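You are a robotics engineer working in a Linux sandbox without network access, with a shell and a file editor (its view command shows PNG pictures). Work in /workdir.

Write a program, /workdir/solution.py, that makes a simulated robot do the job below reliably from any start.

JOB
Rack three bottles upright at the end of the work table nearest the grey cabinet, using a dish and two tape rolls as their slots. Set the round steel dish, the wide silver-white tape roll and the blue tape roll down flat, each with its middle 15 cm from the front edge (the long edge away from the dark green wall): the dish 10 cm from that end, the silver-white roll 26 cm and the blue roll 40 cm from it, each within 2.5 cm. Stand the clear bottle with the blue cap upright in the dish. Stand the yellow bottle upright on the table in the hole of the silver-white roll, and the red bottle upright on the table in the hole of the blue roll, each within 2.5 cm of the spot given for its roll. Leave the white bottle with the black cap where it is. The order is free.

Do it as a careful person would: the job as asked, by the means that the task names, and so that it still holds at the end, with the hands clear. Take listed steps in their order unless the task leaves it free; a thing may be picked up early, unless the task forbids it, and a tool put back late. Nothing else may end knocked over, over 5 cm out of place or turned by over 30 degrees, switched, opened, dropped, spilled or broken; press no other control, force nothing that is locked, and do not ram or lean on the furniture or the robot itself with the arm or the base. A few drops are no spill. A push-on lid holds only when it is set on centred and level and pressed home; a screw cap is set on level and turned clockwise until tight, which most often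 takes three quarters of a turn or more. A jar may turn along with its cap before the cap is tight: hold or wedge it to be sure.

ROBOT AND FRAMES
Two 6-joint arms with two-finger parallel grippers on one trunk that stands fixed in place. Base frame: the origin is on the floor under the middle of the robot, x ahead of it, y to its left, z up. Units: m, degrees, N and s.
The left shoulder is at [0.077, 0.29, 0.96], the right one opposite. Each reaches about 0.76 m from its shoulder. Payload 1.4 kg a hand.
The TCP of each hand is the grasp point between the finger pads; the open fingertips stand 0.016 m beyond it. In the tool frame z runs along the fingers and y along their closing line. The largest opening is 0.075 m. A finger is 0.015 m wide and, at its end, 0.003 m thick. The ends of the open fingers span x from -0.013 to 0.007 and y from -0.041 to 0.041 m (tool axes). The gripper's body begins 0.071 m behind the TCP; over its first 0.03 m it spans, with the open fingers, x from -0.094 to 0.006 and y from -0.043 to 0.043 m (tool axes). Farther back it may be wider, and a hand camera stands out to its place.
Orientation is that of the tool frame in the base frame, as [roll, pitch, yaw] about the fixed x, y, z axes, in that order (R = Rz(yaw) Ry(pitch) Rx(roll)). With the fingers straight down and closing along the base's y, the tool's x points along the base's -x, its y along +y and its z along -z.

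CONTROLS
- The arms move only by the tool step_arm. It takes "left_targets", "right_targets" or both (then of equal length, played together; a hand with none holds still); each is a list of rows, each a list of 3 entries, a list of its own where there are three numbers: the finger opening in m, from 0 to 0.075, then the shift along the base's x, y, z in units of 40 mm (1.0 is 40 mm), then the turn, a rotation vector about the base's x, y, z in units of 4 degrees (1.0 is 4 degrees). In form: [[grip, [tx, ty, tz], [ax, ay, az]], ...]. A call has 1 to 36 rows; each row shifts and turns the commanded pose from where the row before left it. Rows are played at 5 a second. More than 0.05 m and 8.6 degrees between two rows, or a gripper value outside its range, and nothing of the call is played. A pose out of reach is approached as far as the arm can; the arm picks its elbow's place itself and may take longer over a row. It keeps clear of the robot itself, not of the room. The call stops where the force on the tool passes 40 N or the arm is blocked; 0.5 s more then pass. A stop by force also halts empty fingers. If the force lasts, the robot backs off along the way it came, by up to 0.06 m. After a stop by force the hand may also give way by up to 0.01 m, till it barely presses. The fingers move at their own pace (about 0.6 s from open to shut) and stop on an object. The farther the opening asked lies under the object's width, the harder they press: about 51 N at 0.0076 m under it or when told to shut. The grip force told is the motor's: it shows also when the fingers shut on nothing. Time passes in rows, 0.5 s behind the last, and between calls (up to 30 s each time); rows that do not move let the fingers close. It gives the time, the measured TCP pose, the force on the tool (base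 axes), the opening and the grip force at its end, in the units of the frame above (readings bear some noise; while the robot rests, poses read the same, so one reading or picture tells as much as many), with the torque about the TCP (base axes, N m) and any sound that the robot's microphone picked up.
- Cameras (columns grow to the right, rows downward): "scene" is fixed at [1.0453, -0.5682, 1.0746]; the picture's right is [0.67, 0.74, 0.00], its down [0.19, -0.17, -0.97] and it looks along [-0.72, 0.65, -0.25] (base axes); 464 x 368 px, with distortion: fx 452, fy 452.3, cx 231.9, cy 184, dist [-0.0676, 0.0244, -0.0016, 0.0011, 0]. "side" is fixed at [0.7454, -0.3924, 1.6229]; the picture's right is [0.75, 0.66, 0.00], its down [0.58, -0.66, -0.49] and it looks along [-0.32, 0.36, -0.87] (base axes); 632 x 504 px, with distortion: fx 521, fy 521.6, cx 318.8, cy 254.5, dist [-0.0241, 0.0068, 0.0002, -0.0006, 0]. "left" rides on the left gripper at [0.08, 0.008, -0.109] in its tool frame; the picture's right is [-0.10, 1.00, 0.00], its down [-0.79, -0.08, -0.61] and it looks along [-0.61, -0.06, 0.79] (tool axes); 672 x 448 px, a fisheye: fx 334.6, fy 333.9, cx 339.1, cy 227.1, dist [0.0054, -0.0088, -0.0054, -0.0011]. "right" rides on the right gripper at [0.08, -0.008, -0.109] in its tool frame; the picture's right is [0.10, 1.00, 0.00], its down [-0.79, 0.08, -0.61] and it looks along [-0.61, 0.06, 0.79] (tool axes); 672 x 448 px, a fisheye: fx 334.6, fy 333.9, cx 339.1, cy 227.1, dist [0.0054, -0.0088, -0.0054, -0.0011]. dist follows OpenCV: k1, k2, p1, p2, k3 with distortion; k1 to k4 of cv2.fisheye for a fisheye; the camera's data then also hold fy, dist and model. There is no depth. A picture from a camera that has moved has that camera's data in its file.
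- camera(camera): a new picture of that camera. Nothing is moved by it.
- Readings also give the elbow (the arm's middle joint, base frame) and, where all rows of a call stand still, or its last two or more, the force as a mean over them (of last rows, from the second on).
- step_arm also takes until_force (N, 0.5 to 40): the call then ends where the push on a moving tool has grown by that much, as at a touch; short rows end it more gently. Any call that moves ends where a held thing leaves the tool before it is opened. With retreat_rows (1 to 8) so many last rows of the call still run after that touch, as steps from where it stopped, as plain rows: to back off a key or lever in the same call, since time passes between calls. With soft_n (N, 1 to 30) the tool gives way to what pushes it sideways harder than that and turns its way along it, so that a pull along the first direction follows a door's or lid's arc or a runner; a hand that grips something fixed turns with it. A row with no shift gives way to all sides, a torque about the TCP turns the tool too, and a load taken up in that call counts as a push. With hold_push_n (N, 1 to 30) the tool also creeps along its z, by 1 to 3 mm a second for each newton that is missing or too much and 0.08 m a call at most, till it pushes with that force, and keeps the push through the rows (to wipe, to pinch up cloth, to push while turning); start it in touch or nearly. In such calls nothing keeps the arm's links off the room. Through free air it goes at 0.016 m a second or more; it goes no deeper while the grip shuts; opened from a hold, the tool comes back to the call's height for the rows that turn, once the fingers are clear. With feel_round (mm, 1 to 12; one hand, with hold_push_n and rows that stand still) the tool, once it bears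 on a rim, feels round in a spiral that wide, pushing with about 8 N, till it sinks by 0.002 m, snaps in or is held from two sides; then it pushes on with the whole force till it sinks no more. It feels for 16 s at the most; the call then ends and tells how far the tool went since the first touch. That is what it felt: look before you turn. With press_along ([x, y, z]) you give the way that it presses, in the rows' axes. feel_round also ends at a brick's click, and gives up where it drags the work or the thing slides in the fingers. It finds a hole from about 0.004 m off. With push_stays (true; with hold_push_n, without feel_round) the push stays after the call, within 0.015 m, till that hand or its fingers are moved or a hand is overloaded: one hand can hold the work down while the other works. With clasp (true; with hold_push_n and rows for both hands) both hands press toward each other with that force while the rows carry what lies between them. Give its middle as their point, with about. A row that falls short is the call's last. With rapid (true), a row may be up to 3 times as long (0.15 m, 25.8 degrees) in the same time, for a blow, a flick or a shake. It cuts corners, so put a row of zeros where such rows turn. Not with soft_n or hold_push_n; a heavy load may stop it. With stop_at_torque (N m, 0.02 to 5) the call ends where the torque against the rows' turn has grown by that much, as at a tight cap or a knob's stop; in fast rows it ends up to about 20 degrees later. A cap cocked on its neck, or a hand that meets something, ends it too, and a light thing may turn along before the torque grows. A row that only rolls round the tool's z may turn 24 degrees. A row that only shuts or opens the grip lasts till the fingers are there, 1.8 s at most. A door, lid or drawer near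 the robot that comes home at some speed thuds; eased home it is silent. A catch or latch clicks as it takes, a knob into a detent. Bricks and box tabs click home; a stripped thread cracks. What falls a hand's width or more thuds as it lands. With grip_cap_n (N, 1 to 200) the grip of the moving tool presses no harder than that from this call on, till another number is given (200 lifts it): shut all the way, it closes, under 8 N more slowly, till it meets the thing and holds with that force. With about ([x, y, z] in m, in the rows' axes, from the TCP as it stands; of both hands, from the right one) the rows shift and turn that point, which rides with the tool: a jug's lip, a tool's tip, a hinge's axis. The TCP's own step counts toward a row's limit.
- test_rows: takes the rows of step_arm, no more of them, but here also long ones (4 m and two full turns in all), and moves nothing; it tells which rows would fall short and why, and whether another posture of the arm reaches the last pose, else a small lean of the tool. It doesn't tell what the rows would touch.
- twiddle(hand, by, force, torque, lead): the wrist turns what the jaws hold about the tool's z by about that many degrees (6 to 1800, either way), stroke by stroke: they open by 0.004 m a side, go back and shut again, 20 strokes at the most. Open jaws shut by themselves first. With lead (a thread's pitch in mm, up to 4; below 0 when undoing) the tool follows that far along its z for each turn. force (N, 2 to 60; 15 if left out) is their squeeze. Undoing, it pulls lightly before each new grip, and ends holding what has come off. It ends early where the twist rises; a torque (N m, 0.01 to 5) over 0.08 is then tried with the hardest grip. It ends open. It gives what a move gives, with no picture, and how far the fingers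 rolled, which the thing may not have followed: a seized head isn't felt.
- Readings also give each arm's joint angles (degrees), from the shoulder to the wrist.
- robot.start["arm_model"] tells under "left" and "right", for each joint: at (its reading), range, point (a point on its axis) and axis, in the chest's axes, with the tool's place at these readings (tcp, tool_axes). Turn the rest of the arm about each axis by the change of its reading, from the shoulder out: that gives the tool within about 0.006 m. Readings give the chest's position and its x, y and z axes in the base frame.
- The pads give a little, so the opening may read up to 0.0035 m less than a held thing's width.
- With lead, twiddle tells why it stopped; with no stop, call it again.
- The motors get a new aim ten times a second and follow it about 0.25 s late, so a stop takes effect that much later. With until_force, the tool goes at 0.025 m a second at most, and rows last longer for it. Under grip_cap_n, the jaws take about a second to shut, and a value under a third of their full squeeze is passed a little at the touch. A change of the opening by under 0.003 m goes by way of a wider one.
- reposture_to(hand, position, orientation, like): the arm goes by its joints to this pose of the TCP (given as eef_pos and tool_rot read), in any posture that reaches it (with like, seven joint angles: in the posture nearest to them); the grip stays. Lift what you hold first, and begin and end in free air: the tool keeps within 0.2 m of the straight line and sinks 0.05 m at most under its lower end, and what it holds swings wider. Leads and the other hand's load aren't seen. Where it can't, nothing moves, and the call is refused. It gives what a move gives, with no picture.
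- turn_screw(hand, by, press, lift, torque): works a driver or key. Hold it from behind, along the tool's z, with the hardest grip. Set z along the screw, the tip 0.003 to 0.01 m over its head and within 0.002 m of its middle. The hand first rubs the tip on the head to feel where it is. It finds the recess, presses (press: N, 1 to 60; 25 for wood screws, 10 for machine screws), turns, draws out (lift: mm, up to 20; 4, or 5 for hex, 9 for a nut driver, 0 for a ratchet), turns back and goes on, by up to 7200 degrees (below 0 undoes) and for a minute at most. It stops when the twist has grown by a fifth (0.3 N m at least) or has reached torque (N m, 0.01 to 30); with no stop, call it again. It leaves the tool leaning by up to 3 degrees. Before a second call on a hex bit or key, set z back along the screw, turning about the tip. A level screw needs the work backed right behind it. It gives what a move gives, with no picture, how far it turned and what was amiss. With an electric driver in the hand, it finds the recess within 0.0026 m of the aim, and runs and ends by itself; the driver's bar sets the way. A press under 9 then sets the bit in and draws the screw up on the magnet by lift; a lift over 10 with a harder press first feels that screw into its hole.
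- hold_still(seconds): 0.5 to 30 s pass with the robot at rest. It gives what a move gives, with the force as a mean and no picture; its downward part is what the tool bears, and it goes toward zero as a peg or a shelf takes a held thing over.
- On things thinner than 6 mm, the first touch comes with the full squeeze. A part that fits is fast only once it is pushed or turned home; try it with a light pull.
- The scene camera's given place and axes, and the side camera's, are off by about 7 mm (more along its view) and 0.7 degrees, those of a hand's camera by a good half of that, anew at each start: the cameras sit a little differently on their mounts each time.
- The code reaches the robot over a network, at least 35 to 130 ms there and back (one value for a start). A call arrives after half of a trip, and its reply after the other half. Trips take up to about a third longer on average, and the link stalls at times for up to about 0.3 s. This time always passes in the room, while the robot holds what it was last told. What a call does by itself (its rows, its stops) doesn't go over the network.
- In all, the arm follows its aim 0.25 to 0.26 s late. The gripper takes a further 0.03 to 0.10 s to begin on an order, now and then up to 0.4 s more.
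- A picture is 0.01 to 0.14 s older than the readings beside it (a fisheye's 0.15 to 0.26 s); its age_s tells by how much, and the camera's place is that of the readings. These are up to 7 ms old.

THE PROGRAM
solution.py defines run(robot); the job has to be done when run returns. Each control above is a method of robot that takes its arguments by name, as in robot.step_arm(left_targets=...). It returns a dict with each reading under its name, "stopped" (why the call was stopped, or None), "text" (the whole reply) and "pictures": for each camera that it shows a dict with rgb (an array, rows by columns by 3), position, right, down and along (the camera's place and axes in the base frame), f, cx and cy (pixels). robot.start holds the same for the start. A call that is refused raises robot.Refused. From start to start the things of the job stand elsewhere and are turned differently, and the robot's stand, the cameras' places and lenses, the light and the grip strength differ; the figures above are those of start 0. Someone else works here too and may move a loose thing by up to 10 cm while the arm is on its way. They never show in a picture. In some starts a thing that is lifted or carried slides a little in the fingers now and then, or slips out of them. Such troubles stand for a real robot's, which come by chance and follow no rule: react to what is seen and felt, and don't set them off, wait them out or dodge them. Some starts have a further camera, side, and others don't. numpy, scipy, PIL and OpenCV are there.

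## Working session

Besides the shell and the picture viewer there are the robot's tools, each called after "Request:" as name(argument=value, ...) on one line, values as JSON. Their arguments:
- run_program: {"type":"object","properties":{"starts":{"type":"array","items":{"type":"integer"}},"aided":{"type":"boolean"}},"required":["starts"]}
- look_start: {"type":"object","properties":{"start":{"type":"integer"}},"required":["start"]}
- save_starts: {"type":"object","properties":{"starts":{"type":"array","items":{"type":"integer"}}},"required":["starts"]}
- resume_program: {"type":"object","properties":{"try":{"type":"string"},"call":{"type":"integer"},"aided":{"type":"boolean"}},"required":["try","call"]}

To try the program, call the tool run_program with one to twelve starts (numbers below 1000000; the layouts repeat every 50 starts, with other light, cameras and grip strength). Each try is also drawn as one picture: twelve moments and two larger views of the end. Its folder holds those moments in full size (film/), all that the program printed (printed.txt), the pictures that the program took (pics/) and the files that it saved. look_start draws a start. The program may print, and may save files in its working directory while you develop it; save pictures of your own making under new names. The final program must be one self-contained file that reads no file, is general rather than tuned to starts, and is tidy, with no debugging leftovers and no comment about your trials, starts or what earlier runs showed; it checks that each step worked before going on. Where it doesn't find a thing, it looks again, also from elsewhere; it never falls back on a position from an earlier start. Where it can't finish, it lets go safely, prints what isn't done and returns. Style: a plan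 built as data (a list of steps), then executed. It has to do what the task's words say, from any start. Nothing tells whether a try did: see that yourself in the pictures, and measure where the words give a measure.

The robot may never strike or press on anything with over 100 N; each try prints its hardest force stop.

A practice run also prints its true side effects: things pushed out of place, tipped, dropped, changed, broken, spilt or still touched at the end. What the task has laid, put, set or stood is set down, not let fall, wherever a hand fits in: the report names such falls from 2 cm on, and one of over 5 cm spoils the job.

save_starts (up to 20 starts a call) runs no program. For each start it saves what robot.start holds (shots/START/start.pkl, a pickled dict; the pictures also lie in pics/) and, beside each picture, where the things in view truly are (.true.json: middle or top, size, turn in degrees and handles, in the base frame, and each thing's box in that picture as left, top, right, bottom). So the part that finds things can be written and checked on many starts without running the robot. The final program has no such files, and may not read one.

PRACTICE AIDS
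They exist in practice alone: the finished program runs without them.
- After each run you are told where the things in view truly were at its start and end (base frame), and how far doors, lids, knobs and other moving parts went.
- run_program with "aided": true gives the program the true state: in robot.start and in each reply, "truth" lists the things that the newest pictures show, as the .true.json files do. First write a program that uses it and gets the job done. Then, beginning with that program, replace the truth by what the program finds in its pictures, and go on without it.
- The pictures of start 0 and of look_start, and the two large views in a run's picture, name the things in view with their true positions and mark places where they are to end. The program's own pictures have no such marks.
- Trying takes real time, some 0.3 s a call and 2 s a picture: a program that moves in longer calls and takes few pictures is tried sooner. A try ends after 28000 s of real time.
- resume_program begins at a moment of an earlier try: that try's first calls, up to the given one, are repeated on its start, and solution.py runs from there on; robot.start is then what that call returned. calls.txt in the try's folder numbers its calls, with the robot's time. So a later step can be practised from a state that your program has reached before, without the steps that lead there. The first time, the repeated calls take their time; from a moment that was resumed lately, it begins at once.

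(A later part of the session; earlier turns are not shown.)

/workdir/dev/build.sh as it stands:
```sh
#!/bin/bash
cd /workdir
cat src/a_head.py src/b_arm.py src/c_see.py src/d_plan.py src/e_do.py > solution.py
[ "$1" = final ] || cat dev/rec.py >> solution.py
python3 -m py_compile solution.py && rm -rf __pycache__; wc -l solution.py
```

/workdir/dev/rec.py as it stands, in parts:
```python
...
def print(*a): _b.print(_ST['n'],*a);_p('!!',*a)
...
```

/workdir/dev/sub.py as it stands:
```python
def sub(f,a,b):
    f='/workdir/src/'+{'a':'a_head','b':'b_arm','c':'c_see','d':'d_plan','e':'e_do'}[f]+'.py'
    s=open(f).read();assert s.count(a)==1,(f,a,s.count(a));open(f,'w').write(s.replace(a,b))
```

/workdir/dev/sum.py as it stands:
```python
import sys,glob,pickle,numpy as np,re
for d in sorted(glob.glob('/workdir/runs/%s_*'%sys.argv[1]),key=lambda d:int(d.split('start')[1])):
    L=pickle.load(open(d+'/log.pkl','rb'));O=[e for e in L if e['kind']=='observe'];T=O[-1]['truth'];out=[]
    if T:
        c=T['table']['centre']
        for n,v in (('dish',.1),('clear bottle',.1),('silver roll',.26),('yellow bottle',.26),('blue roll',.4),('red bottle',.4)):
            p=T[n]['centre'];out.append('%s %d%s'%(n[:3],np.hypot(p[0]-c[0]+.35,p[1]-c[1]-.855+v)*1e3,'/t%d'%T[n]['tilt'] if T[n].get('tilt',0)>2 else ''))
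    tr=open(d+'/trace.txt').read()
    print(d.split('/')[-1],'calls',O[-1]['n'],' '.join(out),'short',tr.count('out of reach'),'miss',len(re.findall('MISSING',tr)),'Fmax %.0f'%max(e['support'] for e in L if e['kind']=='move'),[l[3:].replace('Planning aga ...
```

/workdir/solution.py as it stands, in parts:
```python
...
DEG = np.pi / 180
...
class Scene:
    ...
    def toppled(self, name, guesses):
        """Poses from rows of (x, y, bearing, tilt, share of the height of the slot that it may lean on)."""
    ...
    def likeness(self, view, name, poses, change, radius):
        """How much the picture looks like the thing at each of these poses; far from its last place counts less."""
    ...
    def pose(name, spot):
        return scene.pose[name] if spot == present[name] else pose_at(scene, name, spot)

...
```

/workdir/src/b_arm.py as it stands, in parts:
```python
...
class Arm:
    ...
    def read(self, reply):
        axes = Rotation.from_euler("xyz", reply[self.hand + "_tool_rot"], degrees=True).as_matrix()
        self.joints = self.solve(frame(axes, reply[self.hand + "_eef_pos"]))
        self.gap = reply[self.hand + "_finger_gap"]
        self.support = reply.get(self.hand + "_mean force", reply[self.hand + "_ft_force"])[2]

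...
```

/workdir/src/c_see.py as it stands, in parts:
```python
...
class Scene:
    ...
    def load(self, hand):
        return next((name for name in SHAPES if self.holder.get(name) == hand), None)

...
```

View /workdir/runs/018_start207/film.png

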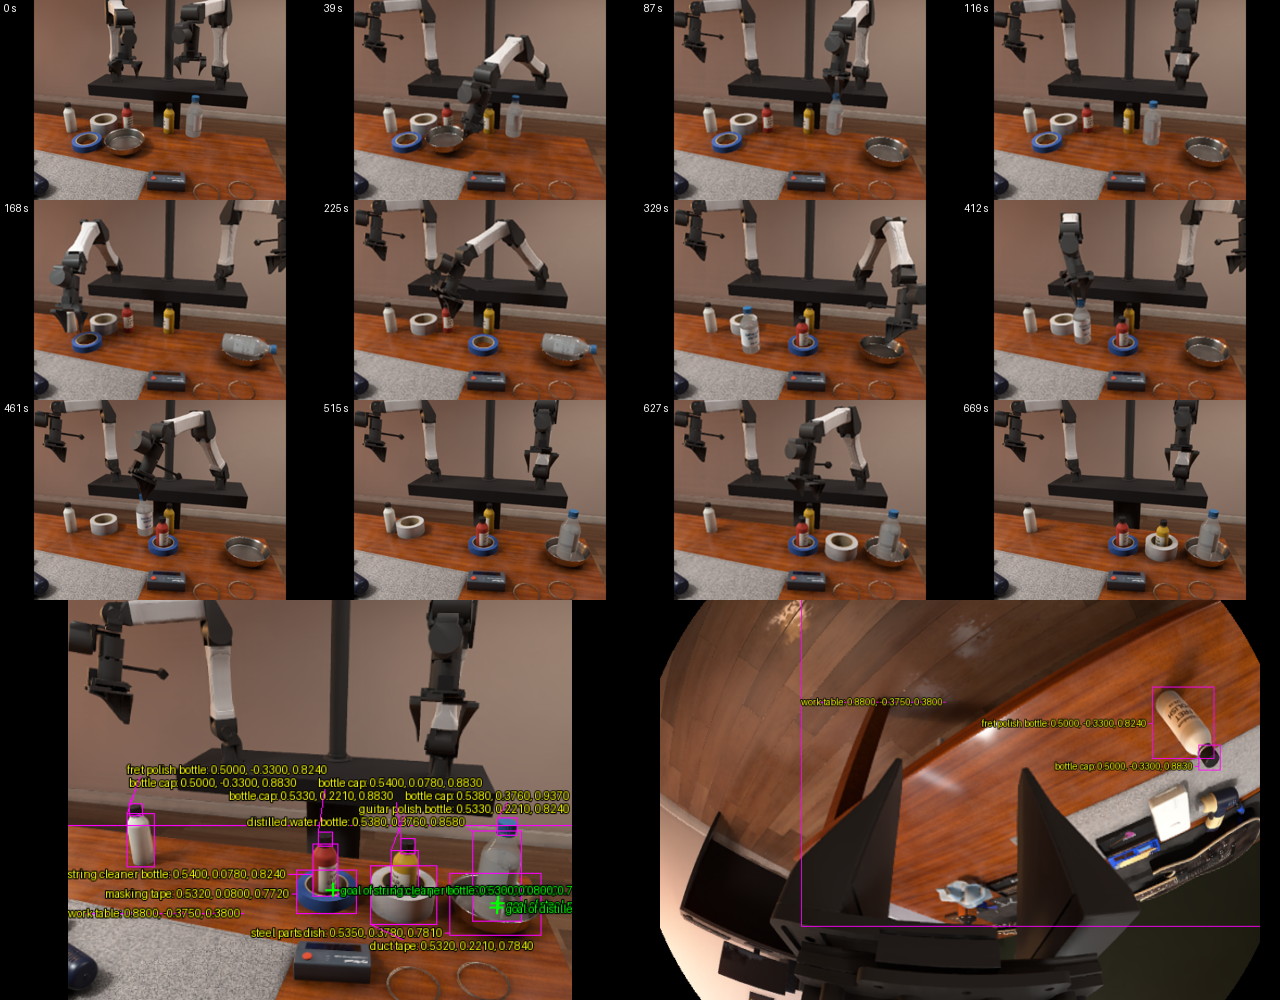

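```bash
cd /workdir; rm -rf /tmp/src_v4; cp -r src /tmp/src_v4; cat src/a_head.py src/b_arm.py src/c_see.py src/d_plan.py src/e_do.py > /tmp/final.py; awk 'length>120 {print FILENAME": "FNR": "length": "$0}' src/*.py; python3 -m pyflakes /tmp/final.py 2>&1 | head; python3 - <<'E'
import re,ast,collections
s=open('/tmp/final.py').read()
t=ast.parse(s)
words=collections.Counter(re.findall(r'[A-Za-z_]\w*',re.sub(r'""".*?"""|#.*?\n','',s,flags=re.S)))
for n in ast.walk(t):
    if isinstance(n,(ast.FunctionDef,ast.ClassDef)) and words[n.name]<2: print('unused def',n.name)
    if isinstance(n,ast.Name) and isinstance(n.ctx,ast.Store) and words[n.id]<2: print('unused name',n.id,n.lineno)
    if isinstance(n,ast.Attribute) and isinstance(n.ctx,ast.Store) and len(re.findall(r'\.'+n.attr+r'\b',s))<2: print('unused attr',n.attr,n.lineno)
for f in ast.walk(t):
    if isinstance(f,ast.FunctionDef):
        st={n.id for n in ast.walk(f) if isinstance(n,ast.Name) and isinstance(n.ctx,ast.Store)}|{a.arg for a in f.args.args}
        ld={n.id for n in ast.walk(f) if isinstance(n,ast.Name) and isinstance(n.ctx,ast.Load)}
        if st-ld-{'_','self'}: print(f.name,st-ld)
E
grep -n 'out of reach' runs/018_start211/trace.txt | cut -c1-700; cat dev/sub.py; cat dev/sab.py
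```

```text
src/c_see.py: 477: 121:         spots = self.pose[name][:2, 3] + self.random.normal(size=(count, 2)) * self.random.uniform(0.01, 0.2, (count, 1))
src/c_see.py: 482: 121:             guesses = guesses[np.argsort(-self.likeness(view, name, self.toppled(name, guesses), change, radius))[:keep]]
python3.13: No module named pyflakes
unused def run
73:   57 t=117.3 l n= 3 d=[0. 0. 0.] p=[433.2 424.7 791.8] g=6.8/6.4 gf=0 F=[ 0.1 -0.1 -0.2] [left hand out of reach, approached as far as the arm can: row 1 (row 1: the arm can't take that pose from this posture; short by 0.0 m and 3.0 degrees)]
def sub(f,a,b):
    f='/workdir/src/'+{'a':'a_head','b':'b_arm','c':'c_see','d':'d_plan','e':'e_do'}[f]+'.py'
    s=open(f).read();assert s.count(a)==1,(f,a,s.count(a));open(f,'w').write(s.replace(a,b))

_DONE=set()
def _sab(w,hand,poses,pace):
    """Practice only: let a thing go on its way, to exercise the recovery."""
    name=w.scene.load(hand)
    rng=np.random.default_rng(int(abs(w.robot.start['left_eef_pos'][0])*1e4)+_SEED)
    victim=rng.choice(_VICTIMS);frac=rng.uniform(*_FRAC);tilt=rng.uniform(*_TILT);ang=rng.uniform(*_ANG)*DEG
    if _DONE or name!=victim: return
    _DONE.add(name)
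    k=max(2,int(len(poses)*frac));P=poses[:k].copy()
    low=w.scene.place(name)[2,3]-0.76+P[-1][2,3]-poses[0][2,3]
    last=shift(max(0,_H-low)*Z)@P[-1]
    last=swing(tilt*DEG*np.array([np.cos(ang),np.sin(ang),0]),last[:3,3])@last
    _follow(w,hand,np.concatenate([P,last[None]]),pace)
    g=w.arms[hand].gap
    w.set_grip(hand,min(0.075,g+0.04))
    _follow(w,hand,straight(w.scene.tool(hand),shift(0.08*Z)@w.scene.tool(hand)),0.03)
    w.set_grip(hand,0.0)
    raise Upset('TEST DROP of %s at %.2f tilt %.0f'%(name,frac,tilt))
_SAB=_sab
```

```bash
cd /workdir/dev; python3 - <<'E'
from sub import sub
sub('c','''        spots = self.pose[name][:2, 3] + self.random.normal(size=(count, 2)) * self.random.uniform(0.01, 0.2, (count, 1))
        guesses = np.c_[spots, self.random.uniform((0, 8 * DEG, -0.3), (2 * np.pi, most, 1.2), (count, 3))]
''','''        scatter = self.random.normal(size=(count, 2)) * self.random.uniform(0.01, 0.2, (count, 1))
        guesses = np.c_[self.pose[name][:2, 3] + scatter,
                        self.random.uniform((0, 8 * DEG, -0.3), (2 * np.pi, most, 1.2), (count, 3))]
''')
sub('c','''            guesses = guesses[np.argsort(-self.likeness(view, name, self.toppled(name, guesses), change, radius))[:keep]]
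''','''            scores = self.likeness(view, name, self.toppled(name, guesses), change, radius)
            guesses = guesses[np.argsort(-scores)[:keep]]
''')
E
cd /workdir; dev/build.sh; cat >> solution.py <<'E'
_SEED=3;_VICTIMS=['dish','dish','silver roll','blue roll'];_FRAC=(0.25,0.8);_TILT=(0,12);_ANG=(0,360);_H=0.03
E
cat dev/sab.py >> solution.py; python3 -m py_compile solution.py; rm -rf __pycache__
```

```text
1671 solution.py
```

Request:
run_program(starts=[214,215,216,218,219,220,221,222,223,224], aided=true)

```text
start 214: the program ran to its end; ended at 334 s after 181 calls; force stops 0; side effects: none; picture: runs/019_start214/film.png
truly, at the start (base frame, m): steel parts dish middle [0.515, -0.06, 0.781], turned -90.0 degrees; work table middle [0.83, -0.375, 0.38], turned -90.0 degrees; distilled water bottle middle [0.387, 0.159, 0.844], turned 67.0 degrees; stock parts dish top [0.515, -0.06, 0.774], turned -90.0 degrees; duct tape middle [0.391, -0.214, 0.784], turned 88.0 degrees; guitar polish bottle middle [0.355, 0.049, 0.824], turned -89.0 degrees; masking tape middle [0.53, -0.21, 0.772], turned -90.0 degrees; string cleaner bottle middle [0.374, -0.044, 0.824], turned 37.0 degrees; bottle cap middle [0.387, 0.159, 0.923], turned 67.0 degrees; bottle cap middle [0.355, 0.049, 0.883], turned -89.0 degrees; bottle cap middle [0.45, -0.33, 0.883], turned -90.0 degrees; fret polish bottle middle [0.45, -0.33, 0.824], turned -90.0 degrees; bottle cap middle [0.374, -0.044, 0.883], turned 37.0 degrees; bench tuner middle [0.66, 0.125, 0.777], turned -82.0 degrees; old string coil middle [0.65, 0.345, 0.762], turned -90.0 degrees; old string coil middle [0.68, 0.245, 0.762], turned -90.0 degrees
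truly, at the end (base frame, m): steel parts dish middle [0.484, 0.378, 0.781], turned -25.0 degrees; work table middle [0.83, -0.375, 0.38], turned -90.0 degrees; distilled water bottle middle [0.484, 0.377, 0.858], turned 118.0 degrees; stock parts dish top [0.484, 0.378, 0.774], turned -25.0 degrees; duct tape middle [0.485, 0.219, 0.784], turned 135.0 degrees; guitar polish bottle middle [0.487, 0.22, 0.824], turned -29.0 degrees; masking tape middle [0.481, 0.08, 0.772], turned -88.0 degrees; string cleaner bottle middle [0.481, 0.08, 0.824], turned 51.0 degrees; bottle cap middle [0.484, 0.377, 0.937], turned 118.0 degrees; bottle cap middle [0.487, 0.22, 0.883], turned -29.0 degrees; bottle cap middle [0.481, 0.08, 0.883], turned 51.0 degrees; bottle cap middle [0.45, -0.33, 0.883], turned -90.0 degrees; fret polish bottle middle [0.45, -0.33, 0.824], turned -90.0 degrees; old string coil middle [0.65, 0.345, 0.762], turned -90.0 degrees
truly, parts that move: tuner power button slides from 0 (shut) to 2 (open) mm: -0 at the start, -0 to -0 on the way, -0 at the end; capo lever turns from 0 (shut) to 30 (open) degrees: -0 at the start, -0 to -0 on the way, -0 at the end; winder chuck turns from 0 (shut) to 360 (open) degrees: -0 at the start, -0 to -0 on the way, -0 at the end; sanitiser lid turns from 0 (shut) to 100 (open) degrees: -0 at the start, -0 to -0 on the way, -0 at the end
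22 Planning again: TEST DROP of dish at 0.76 tilt 5
181 All three bottles are racked.

start 215: the program ran to its end; ended at 346 s after 178 calls; force stops 0; side effects: none; picture: runs/019_start215/film.png
truly, at the start (base frame, m): steel parts dish middle [0.515, -0.11, 0.781], turned -90.0 degrees; work table middle [0.83, -0.425, 0.38], turned -90.0 degrees; distilled water bottle middle [0.424, 0.1, 0.844], turned -52.0 degrees; stock parts dish top [0.515, -0.11, 0.774], turned -90.0 degrees; duct tape middle [0.4, -0.25, 0.784], turned -90.0 degrees; guitar polish bottle middle [0.393, 0.011, 0.824], turned -126.0 degrees; masking tape middle [0.53, -0.26, 0.772], turned -90.0 degrees; string cleaner bottle middle [0.361, -0.109, 0.824], turned -21.0 degrees; bottle cap middle [0.361, -0.109, 0.883], turned -21.0 degrees; bottle cap middle [0.424, 0.1, 0.923], turned -52.0 degrees; bottle cap middle [0.393, 0.011, 0.883], turned -126.0 degrees; bottle cap middle [0.45, -0.38, 0.883], turned -90.0 degrees; fret polish bottle middle [0.45, -0.38, 0.824], turned -90.0 degrees; bench tuner middle [0.66, 0.075, 0.777], turned -82.0 degrees; tuner power button middle [0.689, 0.043, 0.795], slid to -0.0 (shut 0.0, open 0.002); old string coil middle [0.68, 0.195, 0.762], turned -90.0 degrees
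truly, at the end (base frame, m): steel parts dish middle [0.484, 0.328, 0.781], turned -59.0 degrees; work table middle [0.83, -0.425, 0.38], turned -90.0 degrees; distilled water bottle middle [0.483, 0.327, 0.858], turned -22.0 degrees; duct tape middle [0.481, 0.17, 0.784], turned -12.0 degrees; guitar polish bottle middle [0.479, 0.172, 0.824], turned -96.0 degrees; masking tape middle [0.481, 0.031, 0.772], turned -88.0 degrees; string cleaner bottle middle [0.481, 0.031, 0.824], turned 10.0 degrees; bottle cap middle [0.483, 0.327, 0.937], turned -22.0 degrees; bottle cap middle [0.479, 0.172, 0.883], turned -96.0 degrees; bottle cap middle [0.45, -0.38, 0.883], turned -90.0 degrees; fret polish bottle middle [0.45, -0.38, 0.824], turned -90.0 degrees; bottle cap middle [0.481, 0.031, 0.883], turned 10.0 degrees; old string coil middle [0.65, 0.295, 0.762], turned -90.0 degrees
truly, parts that move: tuner power button slides from 0 (shut) to 2 (open) mm: -0 at the start, -0 to -0 on the way, -0 at the end; winder chuck turns from 0 (shut) to 360 (open) degrees: -0 at the start, -0 to -0 on the way, -0 at the end; capo lever turns from 0 (shut) to 30 (open) degrees: -0 at the start, -0 to -0 on the way, -0 at the end; sanitiser lid turns from 0 (shut) to 100 (open) degrees: -0 at the start, -0 to -0 on the way, -0 at the end; winder direction switch slides from -2 (shut) to 2 (open) mm: -2 at the start, -2 to -2 on the way, -2 at the end
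70 Planning again: TEST DROP of silver roll at 0.74 tilt 3
178 All three bottles are racked.

start 216: the program ran to its end; ended at 443 s after 243 calls; force stops 0; side effects: none; picture: runs/019_start216/film.png
truly, at the start (base frame, m): steel parts dish middle [0.558, -0.077, 0.781], turned 172.0 degrees; work table middle [0.88, -0.425, 0.38], turned -90.0 degrees; distilled water bottle middle [0.411, 0.183, 0.844], turned 172.0 degrees; stock parts dish top [0.558, -0.077, 0.774], turned 172.0 degrees; duct tape middle [0.436, -0.284, 0.784], turned 179.0 degrees; guitar polish bottle middle [0.411, -0.035, 0.824], turned 68.0 degrees; masking tape middle [0.579, -0.278, 0.772], turned 97.0 degrees; string cleaner bottle middle [0.409, -0.112, 0.824], turned 38.0 degrees; bottle cap middle [0.411, 0.183, 0.923], turned 172.0 degrees; bottle cap middle [0.409, -0.112, 0.883], turned 38.0 degrees; bottle cap middle [0.411, -0.035, 0.883], turned 68.0 degrees; bottle cap middle [0.5, -0.38, 0.883], turned -90.0 degrees; fret polish bottle middle [0.5, -0.38, 0.824], turned -90.0 degrees
truly, at the end (base frame, m): steel parts dish middle [0.533, 0.329, 0.781], turned -167.0 degrees; work table middle [0.88, -0.425, 0.38], turned -90.0 degrees; distilled water bottle middle [0.533, 0.327, 0.858], turned -173.0 degrees; stock parts dish top [0.533, 0.329, 0.774], turned -167.0 degrees; duct tape middle [0.535, 0.169, 0.784], turned -89.0 degrees; guitar polish bottle middle [0.536, 0.169, 0.824], turned 124.0 degrees; masking tape middle [0.53, 0.031, 0.772], turned -175.0 degrees; string cleaner bottle middle [0.532, 0.031, 0.824], turned 53.0 degrees; bottle cap middle [0.533, 0.327, 0.937], turned -173.0 degrees; bottle cap middle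 [0.536, 0.169, 0.883], turned 124.0 degrees; bottle cap middle [0.5, -0.38, 0.883], turned -90.0 degrees; bottle cap middle [0.532, 0.031, 0.883], turned 53.0 degrees; fret polish bottle middle [0.5, -0.38, 0.824], turned -90.0 degrees
truly, parts that move: tuner power button slides from 0 (shut) to 2 (open) mm: -0 at the start, -0 to -0 on the way, -0 at the end; capo lever turns from 0 (shut) to 30 (open) degrees: -0 at the start, -0 to -0 on the way, -0 at the end; winder chuck turns from 0 (shut) to 360 (open) degrees: -0 at the start, -0 to -0 on the way, -0 at the end; sanitiser lid turns from 0 (shut) to 100 (open) degrees: -0 at the start, -0 to -0 on the way, -0 at the end
21 Planning again: TEST DROP of dish at 0.31 tilt 3
143 Planning again: the yellow bottle does not sit well in the fingers
243 All three bottles are racked.

start 218: the program ran to its end; ended at 360 s after 192 calls; force stops 0; side effects: none; picture: runs/019_start218/film.png
truly, at the start (base frame, m): steel parts dish middle [0.56, -0.044, 0.781], turned 90.0 degrees; work table middle [0.88, -0.375, 0.38], turned -90.0 degrees; distilled water bottle middle [0.457, 0.224, 0.844], turned -5.0 degrees; stock parts dish top [0.56, -0.044, 0.774], turned 90.0 degrees; duct tape middle [0.427, -0.206, 0.784], turned -9.0 degrees; guitar polish bottle middle [0.409, 0.006, 0.824], turned 160.0 degrees; masking tape middle [0.58, -0.21, 0.772], turned -90.0 degrees; string cleaner bottle middle [0.439, -0.094, 0.824], turned -160.0 degrees; bottle cap middle [0.457, 0.224, 0.923], turned -5.0 degrees; bottle cap middle [0.439, -0.094, 0.883], turned -160.0 degrees; bottle cap middle [0.409, 0.006, 0.883], turned 160.0 degrees; bottle cap middle [0.5, -0.33, 0.883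], turned -90.0 degrees; fret polish bottle middle [0.5, -0.33, 0.824], turned -90.0 degrees; bench tuner middle [0.71, 0.125, 0.777], turned -82.0 degrees; old string coil middle [0.7, 0.345, 0.762], turned -90.0 degrees
truly, at the end (base frame, m): steel parts dish middle [0.532, 0.377, 0.781], turned 121.0 degrees; work table middle [0.88, -0.375, 0.38], turned -90.0 degrees; distilled water bottle middle [0.535, 0.379, 0.858], turned 20.0 degrees; stock parts dish top [0.532, 0.377, 0.774], turned 121.0 degrees; duct tape middle [0.531, 0.22, 0.784], turned 111.0 degrees; guitar polish bottle middle [0.533, 0.221, 0.824], turned -154.0 degrees; masking tape middle [0.535, 0.079, 0.772], turned -49.0 degrees; string cleaner bottle middle [0.54, 0.077, 0.824], turned -145.0 degrees; bottle cap middle [0.533, 0.221, 0.883], turned -154.0 degrees; bottle cap middle [0.535, 0.379, 0.937], turned 20.0 degrees; bottle cap middle [0.54, 0.077, 0.883], turned -145.0 degrees; bottle cap middle [0.5, -0.33, 0.883], turned -90.0 degrees; fret polish bottle middle [0.5, -0.33, 0.824], turned -90.0 degrees
truly, parts that move: tuner power button slides from 0 (shut) to 2 (open) mm: -0 at the start, -0 to -0 on the way, -0 at the end; capo lever turns from 0 (shut) to 30 (open) degrees: -0 at the start, -0 to -0 on the way, -0 at the end; winder chuck turns from 0 (shut) to 360 (open) degrees: -0 at the start, -0 to -0 on the way, -0 at the end; sanitiser lid turns from 0 (shut) to 100 (open) degrees: -0 at the start, -0 to -0 on the way, -0 at the end
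9 Planning again: the dish is not seen where it was expected
83 Planning again: TEST DROP of silver roll at 0.58 tilt 8
192 All three bottles are racked.

start 219: the program ran to its end; ended at 355 s after 188 calls; force stops 0; side effects: none; picture: runs/019_start219/film.png
truly, at the start (base frame, m): steel parts dish middle [0.515, -0.11, 0.781], turned -90.0 degrees; work table middle [0.83, -0.425, 0.38], turned -90.0 degrees; distilled water bottle middle [0.424, 0.198, 0.844], turned 79.0 degrees; stock parts dish top [0.515, -0.11, 0.774], turned -90.0 degrees; duct tape middle [0.4, -0.25, 0.784], turned -90.0 degrees; guitar polish bottle middle [0.397, 0.012, 0.824], turned 105.0 degrees; masking tape middle [0.53, -0.26, 0.772], turned -90.0 degrees; string cleaner bottle middle [0.402, -0.13, 0.824], turned 104.0 degrees; bottle cap middle [0.424, 0.198, 0.923], turned 79.0 degrees; bottle cap middle [0.397, 0.012, 0.883], turned 105.0 degrees; bottle cap middle [0.45, -0.38, 0.883], turned -90.0 degrees; fret polish bottle middle [0.45, -0.38, 0.824], turned -90.0 degrees; bottle cap middle [0.402, -0.13, 0.883], turned 104.0 degrees; bench tuner middle [0.66, 0.075, 0.777], turned -82.0 degrees; old string coil middle [0.65, 0.295, 0.762], turned -90.0 degrees; old string coil middle [0.68, 0.195, 0.762], turned -90.0 degrees
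truly, at the end (base frame, m): steel parts dish middle [0.483, 0.327, 0.781], turned -59.0 degrees; work table middle [0.83, -0.425, 0.38], turned -90.0 degrees; distilled water bottle middle [0.482, 0.327, 0.858], turned 96.0 degrees; stock parts dish top [0.483, 0.327, 0.774], turned -59.0 degrees; duct tape middle [0.482, 0.17, 0.784], turned -75.0 degrees; guitar polish bottle middle [0.483, 0.17, 0.824], turned 135.0 degrees; masking tape middle [0.481, 0.029, 0.772], turned -88.0 degrees; string cleaner bottle middle [0.481, 0.029, 0.824], turned 119.0 degrees; bottle cap middle [0.482, 0.327, 0.937], turned 96.0 degrees; bottle cap middle [0.483, 0.17, 0.883], turned 135.0 degrees; bottle cap middle [0.45, -0.38, 0.883], turned -90.0 degrees; fret polish bottle middle [0.45, -0.38, 0.824], turned -90.0 degrees; bottle cap middle [0.481, 0.029, 0.883], turned 119.0 degrees; old string coil middle [0.65, 0.295, 0.762], turned -90.0 degrees
truly, parts that move: tuner power button slides from 0 (shut) to 2 (open) mm: -0 at the start, -0 to -0 on the way, -0 at the end; winder chuck turns from 0 (shut) to 360 (open) degrees: -0 at the start, -0 to -0 on the way, -0 at the end; capo lever turns from 0 (shut) to 30 (open) degrees: -0 at the start, -0 to -0 on the way, -0 at the end; sanitiser lid turns from 0 (shut) to 100 (open) degrees: -0 at the start, -0 to -0 on the way, -0 at the end
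76 Planning again: TEST DROP of silver roll at 0.78 tilt 9
188 All three bottles are racked.

start 220: the program ran to its end; ended at 527 s after 210 calls; force stops 0; side effects: care bottle tipped; picture: runs/019_start220/film.png
truly, at the start (base frame, m): steel parts dish middle [0.515, -0.06, 0.781], turned -90.0 degrees; work table middle [0.83, -0.375, 0.38], turned -90.0 degrees; distilled water bottle middle [0.39, 0.188, 0.844], turned 128.0 degrees; stock parts dish top [0.515, -0.06, 0.774], turned -90.0 degrees; duct tape middle [0.4, -0.2, 0.784], turned -90.0 degrees; guitar polish bottle middle [0.386, 0.085, 0.824], turned -137.0 degrees; masking tape middle [0.53, -0.21, 0.772], turned -90.0 degrees; string cleaner bottle middle [0.38, -0.093, 0.824], turned -125.0 degrees; bottle cap middle [0.39, 0.188, 0.923], turned 128.0 degrees; bottle cap middle [0.386, 0.085, 0.883], turned -137.0 degrees; bottle cap middle [0.45, -0.33, 0.883], turned -90.0 degrees; fret polish bottle middle [0.45, -0.33, 0.824], turned -90.0 degrees; bottle cap middle [0.38, -0.093, 0.883], turned -125.0 degrees; bench tuner middle [0.66, 0.125, 0.777], turned -82.0 degrees; tuner power button middle [0.689, 0.093, 0.795], slid to -0.0 (shut 0.0, open 0.002); old string coil middle [0.68, 0.245, 0.762], turned -90.0 degrees
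truly, at the end (base frame, m): 
truly, parts that move: tuner power button slides from 0 (shut) to 2 (open) mm: -0 at the start, -0 to -0 on the way, -0 at the end; winder chuck turns from 0 (shut) to 360 (open) degrees: -0 at the start, -0 to -0 on the way, -0 at the end; sanitiser lid turns from 0 (shut) to 100 (open) degrees: -0 at the start, -0 to -0 on the way, -0 at the end; sanitiser start button slides from 0 (shut) to 1 (open) mm: -0 at the start, -0 to -0 on the way, -0 at the end; capo lever turns from 0 (shut) to 30 (open) degrees: -0 at the start, -0 to -0 on the way, -0 at the end
74 Planning again: TEST DROP of silver roll at 0.37 tilt 5
210 Not done: red bottle

start 221: the program ran to its end; ended at 437 s after 240 calls; force stops 0; side effects: none; picture: runs/019_start221/film.png
truly, at the start (base frame, m): steel parts dish middle [0.495, -0.063, 0.781], turned 3.0 degrees; work table middle [0.83, -0.375, 0.38], turned -90.0 degrees; distilled water bottle middle [0.43, 0.117, 0.844], turned -172.0 degrees; stock parts dish top [0.495, -0.063, 0.774], turned 3.0 degrees; duct tape middle [0.38, -0.23, 0.784], turned -97.0 degrees; guitar polish bottle middle [0.363, 0.012, 0.824], turned 120.0 degrees; masking tape middle [0.53, -0.21, 0.772], turned -90.0 degrees; string cleaner bottle middle [0.377, -0.079, 0.824], turned -94.0 degrees; bottle cap middle [0.377, -0.079, 0.883], turned -94.0 degrees; bottle cap middle [0.43, 0.117, 0.923], turned -172.0 degrees; bottle cap middle [0.363, 0.012, 0.883], turned 120.0 degrees; bottle cap middle [0.45, -0.33, 0.883], turned -90.0 degrees; fret polish bottle middle [0.45, -0.33, 0.824], turned -90.0 degrees; bench tuner middle [0.66, 0.125, 0.777], turned -82.0 degrees; tuner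 power button middle [0.689, 0.093, 0.795], slid to -0.0 (shut 0.0, open 0.002); old string coil middle [0.68, 0.245, 0.762], turned -90.0 degrees
truly, at the end (base frame, m): steel parts dish middle [0.483, 0.379, 0.781], turned 30.0 degrees; work table middle [0.83, -0.375, 0.38], turned -90.0 degrees; distilled water bottle middle [0.483, 0.378, 0.858], turned -160.0 degrees; stock parts dish top [0.483, 0.379, 0.774], turned 30.0 degrees; duct tape middle [0.483, 0.218, 0.784], turned -50.0 degrees; guitar polish bottle middle [0.485, 0.219, 0.824], turned 180.0 degrees; masking tape middle [0.482, 0.079, 0.772], turned -79.0 degrees; string cleaner bottle middle [0.483, 0.078, 0.824], turned -79.0 degrees; bottle cap middle [0.483, 0.378, 0.937], turned -160.0 degrees; bottle cap middle [0.485, 0.219, 0.883], turned 180.0 degrees; bottle cap middle [0.483, 0.078, 0.883], turned -79.0 degrees; bottle cap middle [0.45, -0.33, 0.883], turned -90.0 degrees; fret polish bottle middle [0.45, -0.33, 0.824], turned -90.0 degrees; old string coil middle [0.65, 0.345, 0.762], turned -90.0 degrees
truly, parts that move: tuner power button slides from 0 (shut) to 2 (open) mm: -0 at the start, -0 to -0 on the way, -0 at the end; capo lever turns from 0 (shut) to 30 (open) degrees: -0 at the start, -0 to -0 on the way, -0 at the end; winder chuck turns from 0 (shut) to 360 (open) degrees: -0 at the start, -0 to -0 on the way, -0 at the end; sanitiser lid turns from 0 (shut) to 100 (open) degrees: -0 at the start, -0 to -0 on the way, -0 at the end; sanitiser start button slides from 0 (shut) to 1 (open) mm: -0 at the start, -0 to -0 on the way, -0 at the end
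21 Planning again: TEST DROP of dish at 0.40 tilt 5
37 Planning again: the dish does not sit well in the fingers
93 Planning again: the clear bottle does not sit well in the fingers
240 All three bottles are racked.

start 222: the program ran to its end; ended at 396 s after 213 calls; force stops 0; side effects: none; picture: runs/019_start222/film.png
truly, at the start (base frame, m): steel parts dish middle [0.545, -0.05, 0.781], turned -3.0 degrees; work table middle [0.88, -0.425, 0.38], turned -90.0 degrees; distilled water bottle middle [0.414, 0.123, 0.844], turned -126.0 degrees; stock parts dish top [0.545, -0.05, 0.774], turned -3.0 degrees; duct tape middle [0.432, -0.255, 0.784], turned -95.0 degrees; guitar polish bottle middle [0.412, 0.004, 0.824], turned -5.0 degrees; masking tape middle [0.58, -0.26, 0.772], turned -90.0 degrees; string cleaner bottle middle [0.417, -0.124, 0.824], turned 168.0 degrees; bottle cap middle [0.414, 0.123, 0.923], turned -126.0 degrees; bottle cap middle [0.417, -0.124, 0.883], turned 168.0 degrees; bottle cap middle [0.412, 0.004, 0.883], turned -5.0 degrees; bottle cap middle [0.5, -0.38, 0.883], turned -90.0 degrees; fret polish bottle middle [0.5, -0.38, 0.824], turned -90.0 degrees
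truly, at the end (base frame, m): steel parts dish middle [0.534, 0.328, 0.781], turned 68.0 degrees; work table middle [0.88, -0.425, 0.38], turned -90.0 degrees; distilled water bottle middle [0.534, 0.328, 0.858], turned -102.0 degrees; stock parts dish top [0.534, 0.328, 0.774], turned 68.0 degrees; duct tape middle [0.532, 0.169, 0.784], turned -57.0 degrees; guitar polish bottle middle [0.535, 0.17, 0.824], turned 0.0 degrees; masking tape middle [0.531, 0.031, 0.772], turned -87.0 degrees; string cleaner bottle middle [0.536, 0.028, 0.824], turned -177.0 degrees; bottle cap middle [0.534, 0.328, 0.937], turned -102.0 degrees; bottle cap middle [0.535, 0.17, 0.883], turned 0.0 degrees; bottle cap middle [0.5, -0.38, 0.883], turned -90.0 degrees; bottle cap middle [0.536, 0.028, 0.883], turned -177.0 degrees; fret polish bottle middle [0.5, -0.38, 0.824], turned -90.0 degrees
truly, parts that move: tuner power button slides from 0 (shut) to 2 (open) mm: -0 at the start, -0 to -0 on the way, -0 at the end; capo lever turns from 0 (shut) to 30 (open) degrees: -0 at the start, -0 to -0 on the way, -0 at the end; winder chuck turns from 0 (shut) to 360 (open) degrees: -0 at the start, -0 to -0 on the way, -0 at the end; sanitiser lid turns from 0 (shut) to 100 (open) degrees: -0 at the start, -0 to -0 on the way, -0 at the end; sanitiser start button slides from 0 (shut) to 1 (open) mm: -0 at the start, -0 to -0 on the way, -0 at the end
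72 Planning again: the silver roll does not sit well in the fingers
77 Planning again: TEST DROP of silver roll at 0.36 tilt 9
213 All three bottles are racked.

start 223: the program ran to its end; ended at 349 s after 186 calls; force stops 0; side effects: none; picture: runs/019_start223/film.png
truly, at the start (base frame, m): steel parts dish middle [0.515, -0.11, 0.781], turned -90.0 degrees; work table middle [0.83, -0.425, 0.38], turned -90.0 degrees; distilled water bottle middle [0.37, 0.18, 0.844], turned 105.0 degrees; stock parts dish top [0.515, -0.11, 0.774], turned -90.0 degrees; duct tape middle [0.397, -0.266, 0.784], turned 2.0 degrees; guitar polish bottle middle [0.354, -0.044, 0.824], turned 115.0 degrees; masking tape middle [0.53, -0.26, 0.772], turned -90.0 degrees; string cleaner bottle middle [0.383, -0.116, 0.824], turned 79.0 degrees; bottle cap middle [0.37, 0.18, 0.923], turned 105.0 degrees; bottle cap middle [0.354, -0.044, 0.883], turned 115.0 degrees; bottle cap middle [0.45, -0.38, 0.883], turned -90.0 degrees; bottle cap middle [0.383, -0.116, 0.883], turned 79.0 degrees; fret polish bottle middle [0.45, -0.38, 0.824], turned -90.0 degrees; bench tuner middle [0.66, 0.075, 0.777], turned -82.0 degrees; tuner power button middle [0.689, 0.043, 0.795], slid to -0.0 (shut 0.0, open 0.002); old string coil middle [0.68, 0.195, 0.762], turned -90.0 degrees
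truly, at the end (base frame, m): steel parts dish middle [0.484, 0.329, 0.781], turned -46.0 degrees; work table middle [0.83, -0.425, 0.38], turned -90.0 degrees; distilled water bottle middle [0.483, 0.329, 0.858], turned 121.0 degrees; stock parts dish top [0.484, 0.329, 0.774], turned -46.0 degrees; duct tape middle [0.482, 0.17, 0.784], turned 79.0 degrees; guitar polish bottle middle [0.484, 0.17, 0.824], turned 145.0 degrees; masking tape middle [0.481, 0.029, 0.772], turned -89.0 degrees; string cleaner bottle middle [0.483, 0.03, 0.824], turned 94.0 degrees; bottle cap middle [0.483, 0.329, 0.937], turned 121.0 degrees; bottle cap middle [0.484, 0.17, 0.883], turned 145.0 degrees; bottle cap middle [0.45, -0.38, 0.883], turned -90.0 degrees; fret polish bottle middle [0.45, -0.38, 0.824], turned -90.0 degrees; bottle cap middle [0.483, 0.03, 0.883], turned 94.0 degrees; old string coil middle [0.65, 0.295, 0.762], turned -90.0 degrees
truly, parts that move: tuner power button slides from 0 (shut) to 2 (open) mm: -0 at the start, -0 to -0 on the way, -0 at the end; capo lever turns from 0 (shut) to 30 (open) degrees: -0 at the start, -0 to -0 on the way, -0 at the end; winder chuck turns from 0 (shut) to 360 (open) degrees: -0 at the start, -0 to -0 on the way, -0 at the end; sanitiser lid turns from 0 (shut) to 100 (open) degrees: -0 at the start, -0 to -0 on the way, -0 at the end; winder direction switch slides from -2 (shut) to 2 (open) mm: -2 at the start, -2 to -2 on the way, -2 at the end
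71 Planning again: TEST DROP of silver roll at 0.74 tilt 3
81 Planning again: the silver roll is not seen where it was expected
186 All three bottles are racked.

start 224: the program ran to its end; ended at 476 s after 242 calls; force stops 0; side effects: none; picture: runs/019_start224/film.png
truly, at the start (base frame, m): steel parts dish middle [0.508, -0.087, 0.781], turned -92.0 degrees; work table middle [0.83, -0.425, 0.38], turned -90.0 degrees; distilled water bottle middle [0.383, 0.062, 0.844], turned 119.0 degrees; stock parts dish top [0.508, -0.087, 0.774], turned -92.0 degrees; duct tape middle [0.4, -0.25, 0.784], turned -90.0 degrees; guitar polish bottle middle [0.375, -0.02, 0.824], turned -90.0 degrees; masking tape middle [0.53, -0.26, 0.772], turned -90.0 degrees; string cleaner bottle middle [0.384, -0.088, 0.824], turned -176.0 degrees; bottle cap middle [0.383, 0.062, 0.923], turned 119.0 degrees; bottle cap middle [0.384, -0.088, 0.883], turned -176.0 degrees; bottle cap middle [0.375, -0.02, 0.883], turned -90.0 degrees; bottle cap middle [0.45, -0.38, 0.883], turned -90.0 degrees; fret polish bottle middle [0.45, -0.38, 0.824], turned -90.0 degrees; bench tuner middle [0.66, 0.075, 0.777], turned -82.0 degrees; old string coil middle [0.65, 0.295, 0.762], turned -90.0 degrees; old string coil middle [0.68, 0.195, 0.762], turned -90.0 degrees
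truly, at the end (base frame, m): steel parts dish middle [0.486, 0.328, 0.781], turned -37.0 degrees; work table middle [0.83, -0.425, 0.38], turned -90.0 degrees; distilled water bottle middle [0.489, 0.327, 0.858], turned 151.0 degrees; stock parts dish top [0.486, 0.328, 0.774], turned -37.0 degrees; duct tape middle [0.483, 0.173, 0.784], turned -138.0 degrees; guitar polish bottle middle [0.487, 0.173, 0.824], turned -58.0 degrees; masking tape middle [0.481, 0.029, 0.772], turned -89.0 degrees; string cleaner bottle middle [0.484, 0.028, 0.824], turned -160.0 degrees; bottle cap middle [0.489, 0.327, 0.937], turned 151.0 degrees; bottle cap middle [0.487, 0.173, 0.883], turned -58.0 degrees; bottle cap middle [0.45, -0.38, 0.883], turned -90.0 degrees; fret polish bottle middle [0.45, -0.38, 0.824], turned -90.0 degrees; bottle cap middle [0.484, 0.028, 0.883], turned -160.0 degrees; old string coil middle [0.65, 0.295, 0.762], turned -90.0 degrees
truly, parts that move: tuner power button slides from 0 (shut) to 2 (open) mm: -0 at the start, -0 to -0 on the way, -0 at the end; capo lever turns from 0 (shut) to 30 (open) degrees: -0 at the start, -0 to -0 on the way, -0 at the end; winder chuck turns from 0 (shut) to 360 (open) degrees: -0 at the start, -0 to -0 on the way, -0 at the end; sanitiser lid turns from 0 (shut) to 100 (open) degrees: -0 at the start, -0 to -0 on the way, -0 at the end
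9 Planning again: the dish is not seen where it was expected
27 Planning again: the left arm stopped in row 11 (left hand): the held thing left the tool; the commanded pose is now the measured one
45 Planning again: the left arm stopped in row 10 (left hand): the held thing left the tool; the commanded pose is now the measured one
120 Planning again: TEST DROP of silver roll at 0.38 tilt 11
242 All three bottles are racked.
```

```bash
cd /workdir; python3 dev/sum.py 019; grep -n -B10 -A12 '!!.*TEST' runs/019_start220/trace.txt | cut -c1-240; python3 - <<'E'
import pickle
L=pickle.load(open('/workdir/runs/019_start220/log.pkl','rb'))
last=None
for e in L:
    if e['kind']=='observe' and 'red bottle' in e['fresh']:
        t=e['truth']['red bottle'];v=(t['centre'],t.get('tilt'))
        if v!=last: print(e['n'],e['camera'],v)
        last=v
E
```

```text
019_start214 calls 181 dis 4 cle 4 sil 5 yel 7 blu 1 red 1 short 0 miss 0 Fmax 5 ['TEST DROP of dish at 0.76 tilt 5']
019_start215 calls 178 dis 4 cle 4 sil 1 yel 2 blu 1 red 1 short 0 miss 0 Fmax 7 ['TEST DROP of silver roll at 0.74 tilt 3']
019_start216 calls 243 dis 3 cle 4 sil 5 yel 6 blu 1 red 2 short 0 miss 0 Fmax 5 ['TEST DROP of dish at 0.31 tilt 3', 'the yellow bottle does not sit well in the fingers']
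019_start218 calls 192 dis 3 cle 5 sil 1 yel 3 blu 5 red 10 short 0 miss 0 Fmax 4 ['the dish is not seen where it was expected', 'TEST DROP of silver roll at 0.58 tilt 8']
019_start219 calls 188 dis 4 cle 3 sil 2 yel 3 blu 1 red 1 short 0 miss 0 Fmax 5 ['TEST DROP of silver roll at 0.78 tilt 9']
019_start220 calls 210 dis 6 cle 9 sil 4/t179 yel 164 blu 296 red 1017/t90 short 0 miss 64 Fmax 5 ['TEST DROP of silver roll at 0.37 tilt 5', 'Not done: red bottle']
019_start221 calls 240 dis 3 cle 3 sil 3 yel 5 blu 2 red 3 short 0 miss 0 Fmax 4 ['TEST DROP of dish at 0.40 tilt 5', 'the dish does not sit well in the fingers', 'the clear bottle does not sit well in the fingers']
019_start222 calls 213 dis 4 cle 4 sil 2 yel 5 blu 1 red 6 short 0 miss 0 Fmax 5 ['the silver roll does not sit well in the fingers', 'TEST DROP of silver roll at 0.36 tilt 9']
019_start223 calls 186 dis 4 cle 3 sil 2 yel 4 blu 1 red 3 short 0 miss 0 Fmax 4 ['TEST DROP of silver roll at 0.74 tilt 3', 'the silver roll is not seen where it was expected']
019_start224 calls 242 dis 6 cle 9 sil 4 yel 7 blu 1 red 4 short 0 miss 2 Fmax 6 ['the dish is not seen where it was expected', 'the left arm stopped in row 11 (left hand): the held thing left the to', 'the left arm stopped in row 10 (left hand): the held thing left the to', 'TEST DROP of silver roll at 0.38 tilt 11']
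82-   65 t=123.9 l n= 6 d=[ -2.5   2.8 -11.1] p=[ 356.1 -234.4  807. ] g=54.5/55.0 gf=0 F=[-1.1  1.2  1.8] 
83-   66 t=125.5 l n= 3 d=[0. 0. 0.] p=[ 356.4 -234.8  807. ] g=22.0/0.0 gf=50 F=[-2.3  3.9  1.5] 
84-   67 t=127.8 l n= 8 d=[ 1.7 -4.5 40.5] p=[ 350.9 -226.8  811.2] g=22.0/0.0 gf=50 F=[ 0.1 -1.1 -4.7] 
85-   68 t=129.8 l n= 7 d=[ 8.3 -7.7 21.2] p=[ 356.7 -233.7  829.8] g=22.0/0.0 gf=50 F=[ 1.6 -3.2 -4.4] 
86-   69 LOOK scene 0.6s blu 1.0/0.89 e=-1,0,0 | yel 1.0/0.59 e=0,0,0 | red 0.6/0.74 e=0,0,0 | cle 0.8/0.71 e=-1,1,0 | whi 1.0/0.84 e=-1,0,0 | dis 0.9/0.62 e=-1,0,0 | tab 0.95
87-   70 LOOK left 0.3s blu 0.3/0.96 e=-1,1,0 | red 0.2/0.94 e=0,0,0 | sil* 0.7/0.96 e=0,0,0 tilt 1/1 | tab 0.96
88-   71 t=136.2 l n=20 d=[ 23.6 105.9 143.8] p=[ 382.6 -135.   980.5] g=22.0/0.0 gf=50 F=[ 4.2 -7.3 -0.5] 
89-   72 t=137.8 l n= 3 d=[0. 0. 0.] p=[ 385.2 -138.3  987.5] g=62.0/62.0 gf=0 F=[ 3.2 -5.2 -0.2] [heard: thud]
90-   73 t=140.0 l n= 8 d=[-0.3 -0.6 73.2] p=[ 387.3 -139.8 1080.1] g=62.0/62.0 gf=0 F=[-4.9  6.1 -4.8] 
91-   74 t=141.9 l n= 3 d=[0. 0. 0.] p=[ 387.9 -139.9 1081.1] g=0.0/0.0 gf=35 F=[-2.1  2.8 -1.7] 
92:!! Planning again: TEST DROP of silver roll at 0.37 tilt 5
93-   75 t=146.8 l n=20 d=[-79.6 410.7 -51.9] p=[ 311.3  271.7 1026.4] g=74.5/75.0 gf=0 F=[ 1.8 -1.4  1.2] 
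94-        err [-1.   2.4  1.1] top 0
95-   76 LOOK scene 2.6s blu 0.9/0.91 e=-3,2,0 | yel 1.0/0.52 e=0,0,0 | red MISSING | cle 0.8/0.71 e=-1,1,0 | whi 1.0/0.82 e=-1,1,0 | sil 1.0/0.93 e=0,0,0 tilt 14/166 | dis 0.9/0.62 e=-1,0,0 | tab 0.98
96-   77 LOOK side 1.9s blu 0.5/0.82 e=-2,1,0 | yel 1.0/0.77 e=-1,0,0 | red MISSING | cle 1.0/0.87 e=-1,0,0 | whi 1.0/0.85 e=0,1,0 | sil 1.0/0.94 e=-1,0,0 tilt 14/166 | dis 0.9/0.73 e=-2,-1,0 | tab 0.99
97-   78 LOOK left 2.3s blu 0.6/0.80 e=-2,1,0 | yel 0.9/0.75 e=0,0,0 | red MISSING | cle 0.6/0.81 e=-2,1,0 | whi 0.7/0.87 e=-1,0,0 | sil 1.0/0.95 e=-1,1,0 tilt 14/166 | dis 0.9/0.92 e=-2,0,0 | tab 0.85
98-   79 t=157.7 l n=14 d=[-72.6 244.6  -5.4] p=[ 235.2  513.6 1020.9] g=74.5/75.0 gf=0 F=[-2.  -4.  -3.2] 
99-        err [ 1.7 -0.5 -1.4] top 0
100-   80 t=162.0 r n=17 d=[ 75.9 346.   -8.9] p=[ 310.  -175.3 1018.7] g=75.0/75.0 gf=0 F=[-2.7 -2.9 -2.9] 
101-        err [ 0.5  2.3 -3.6] top 0
102-   81 LOOK scene 2.4s blu 0.9/0.89 e=-2,1,0 | yel 1.0/0.59 e=0,0,0 | red MISSING | cle 0.8/0.72 e=-1,1,0 | whi 1.0/0.83 e=0,0,0 | sil 1.0/0.93 e=-1,0,0 tilt 14/166 | dis 0.9/0.55 e=-2,0,0 | tab 0.99
103-   82 LOOK side 2.0s blu 0.5/0.86 e=-2,0,0 | yel 1.0/0.76 e=0,0,0 | red MISSING | cle 1.0/0.85 e=-1,0,0 | whi 1.0/0.86 e=0,1,0 | sil 1.0/0.94 e=-1,0,0 tilt 14/166 | dis 0.9/0.72 e=-2,-1,0 | tab 0.99
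104-   83 LOOK right 2.1s blu 0.9/0.91 e=-2,0,0 | yel 1.0/0.83 e=-1,0,0 | red MISSING | cle 0.5/0.92 e=-2,0,0 | whi 1.0/0.82 e=-1,1,0 | sil 0.9/0.96 e=-1,0,0 tilt 14/166 | dis 0.9/0.78 e=-2,0,0 | tab 0.87
0 scene ([0.38, -0.093, 0.824], 0)
76 scene ([0.73, -0.906, 0.022], 90)
```

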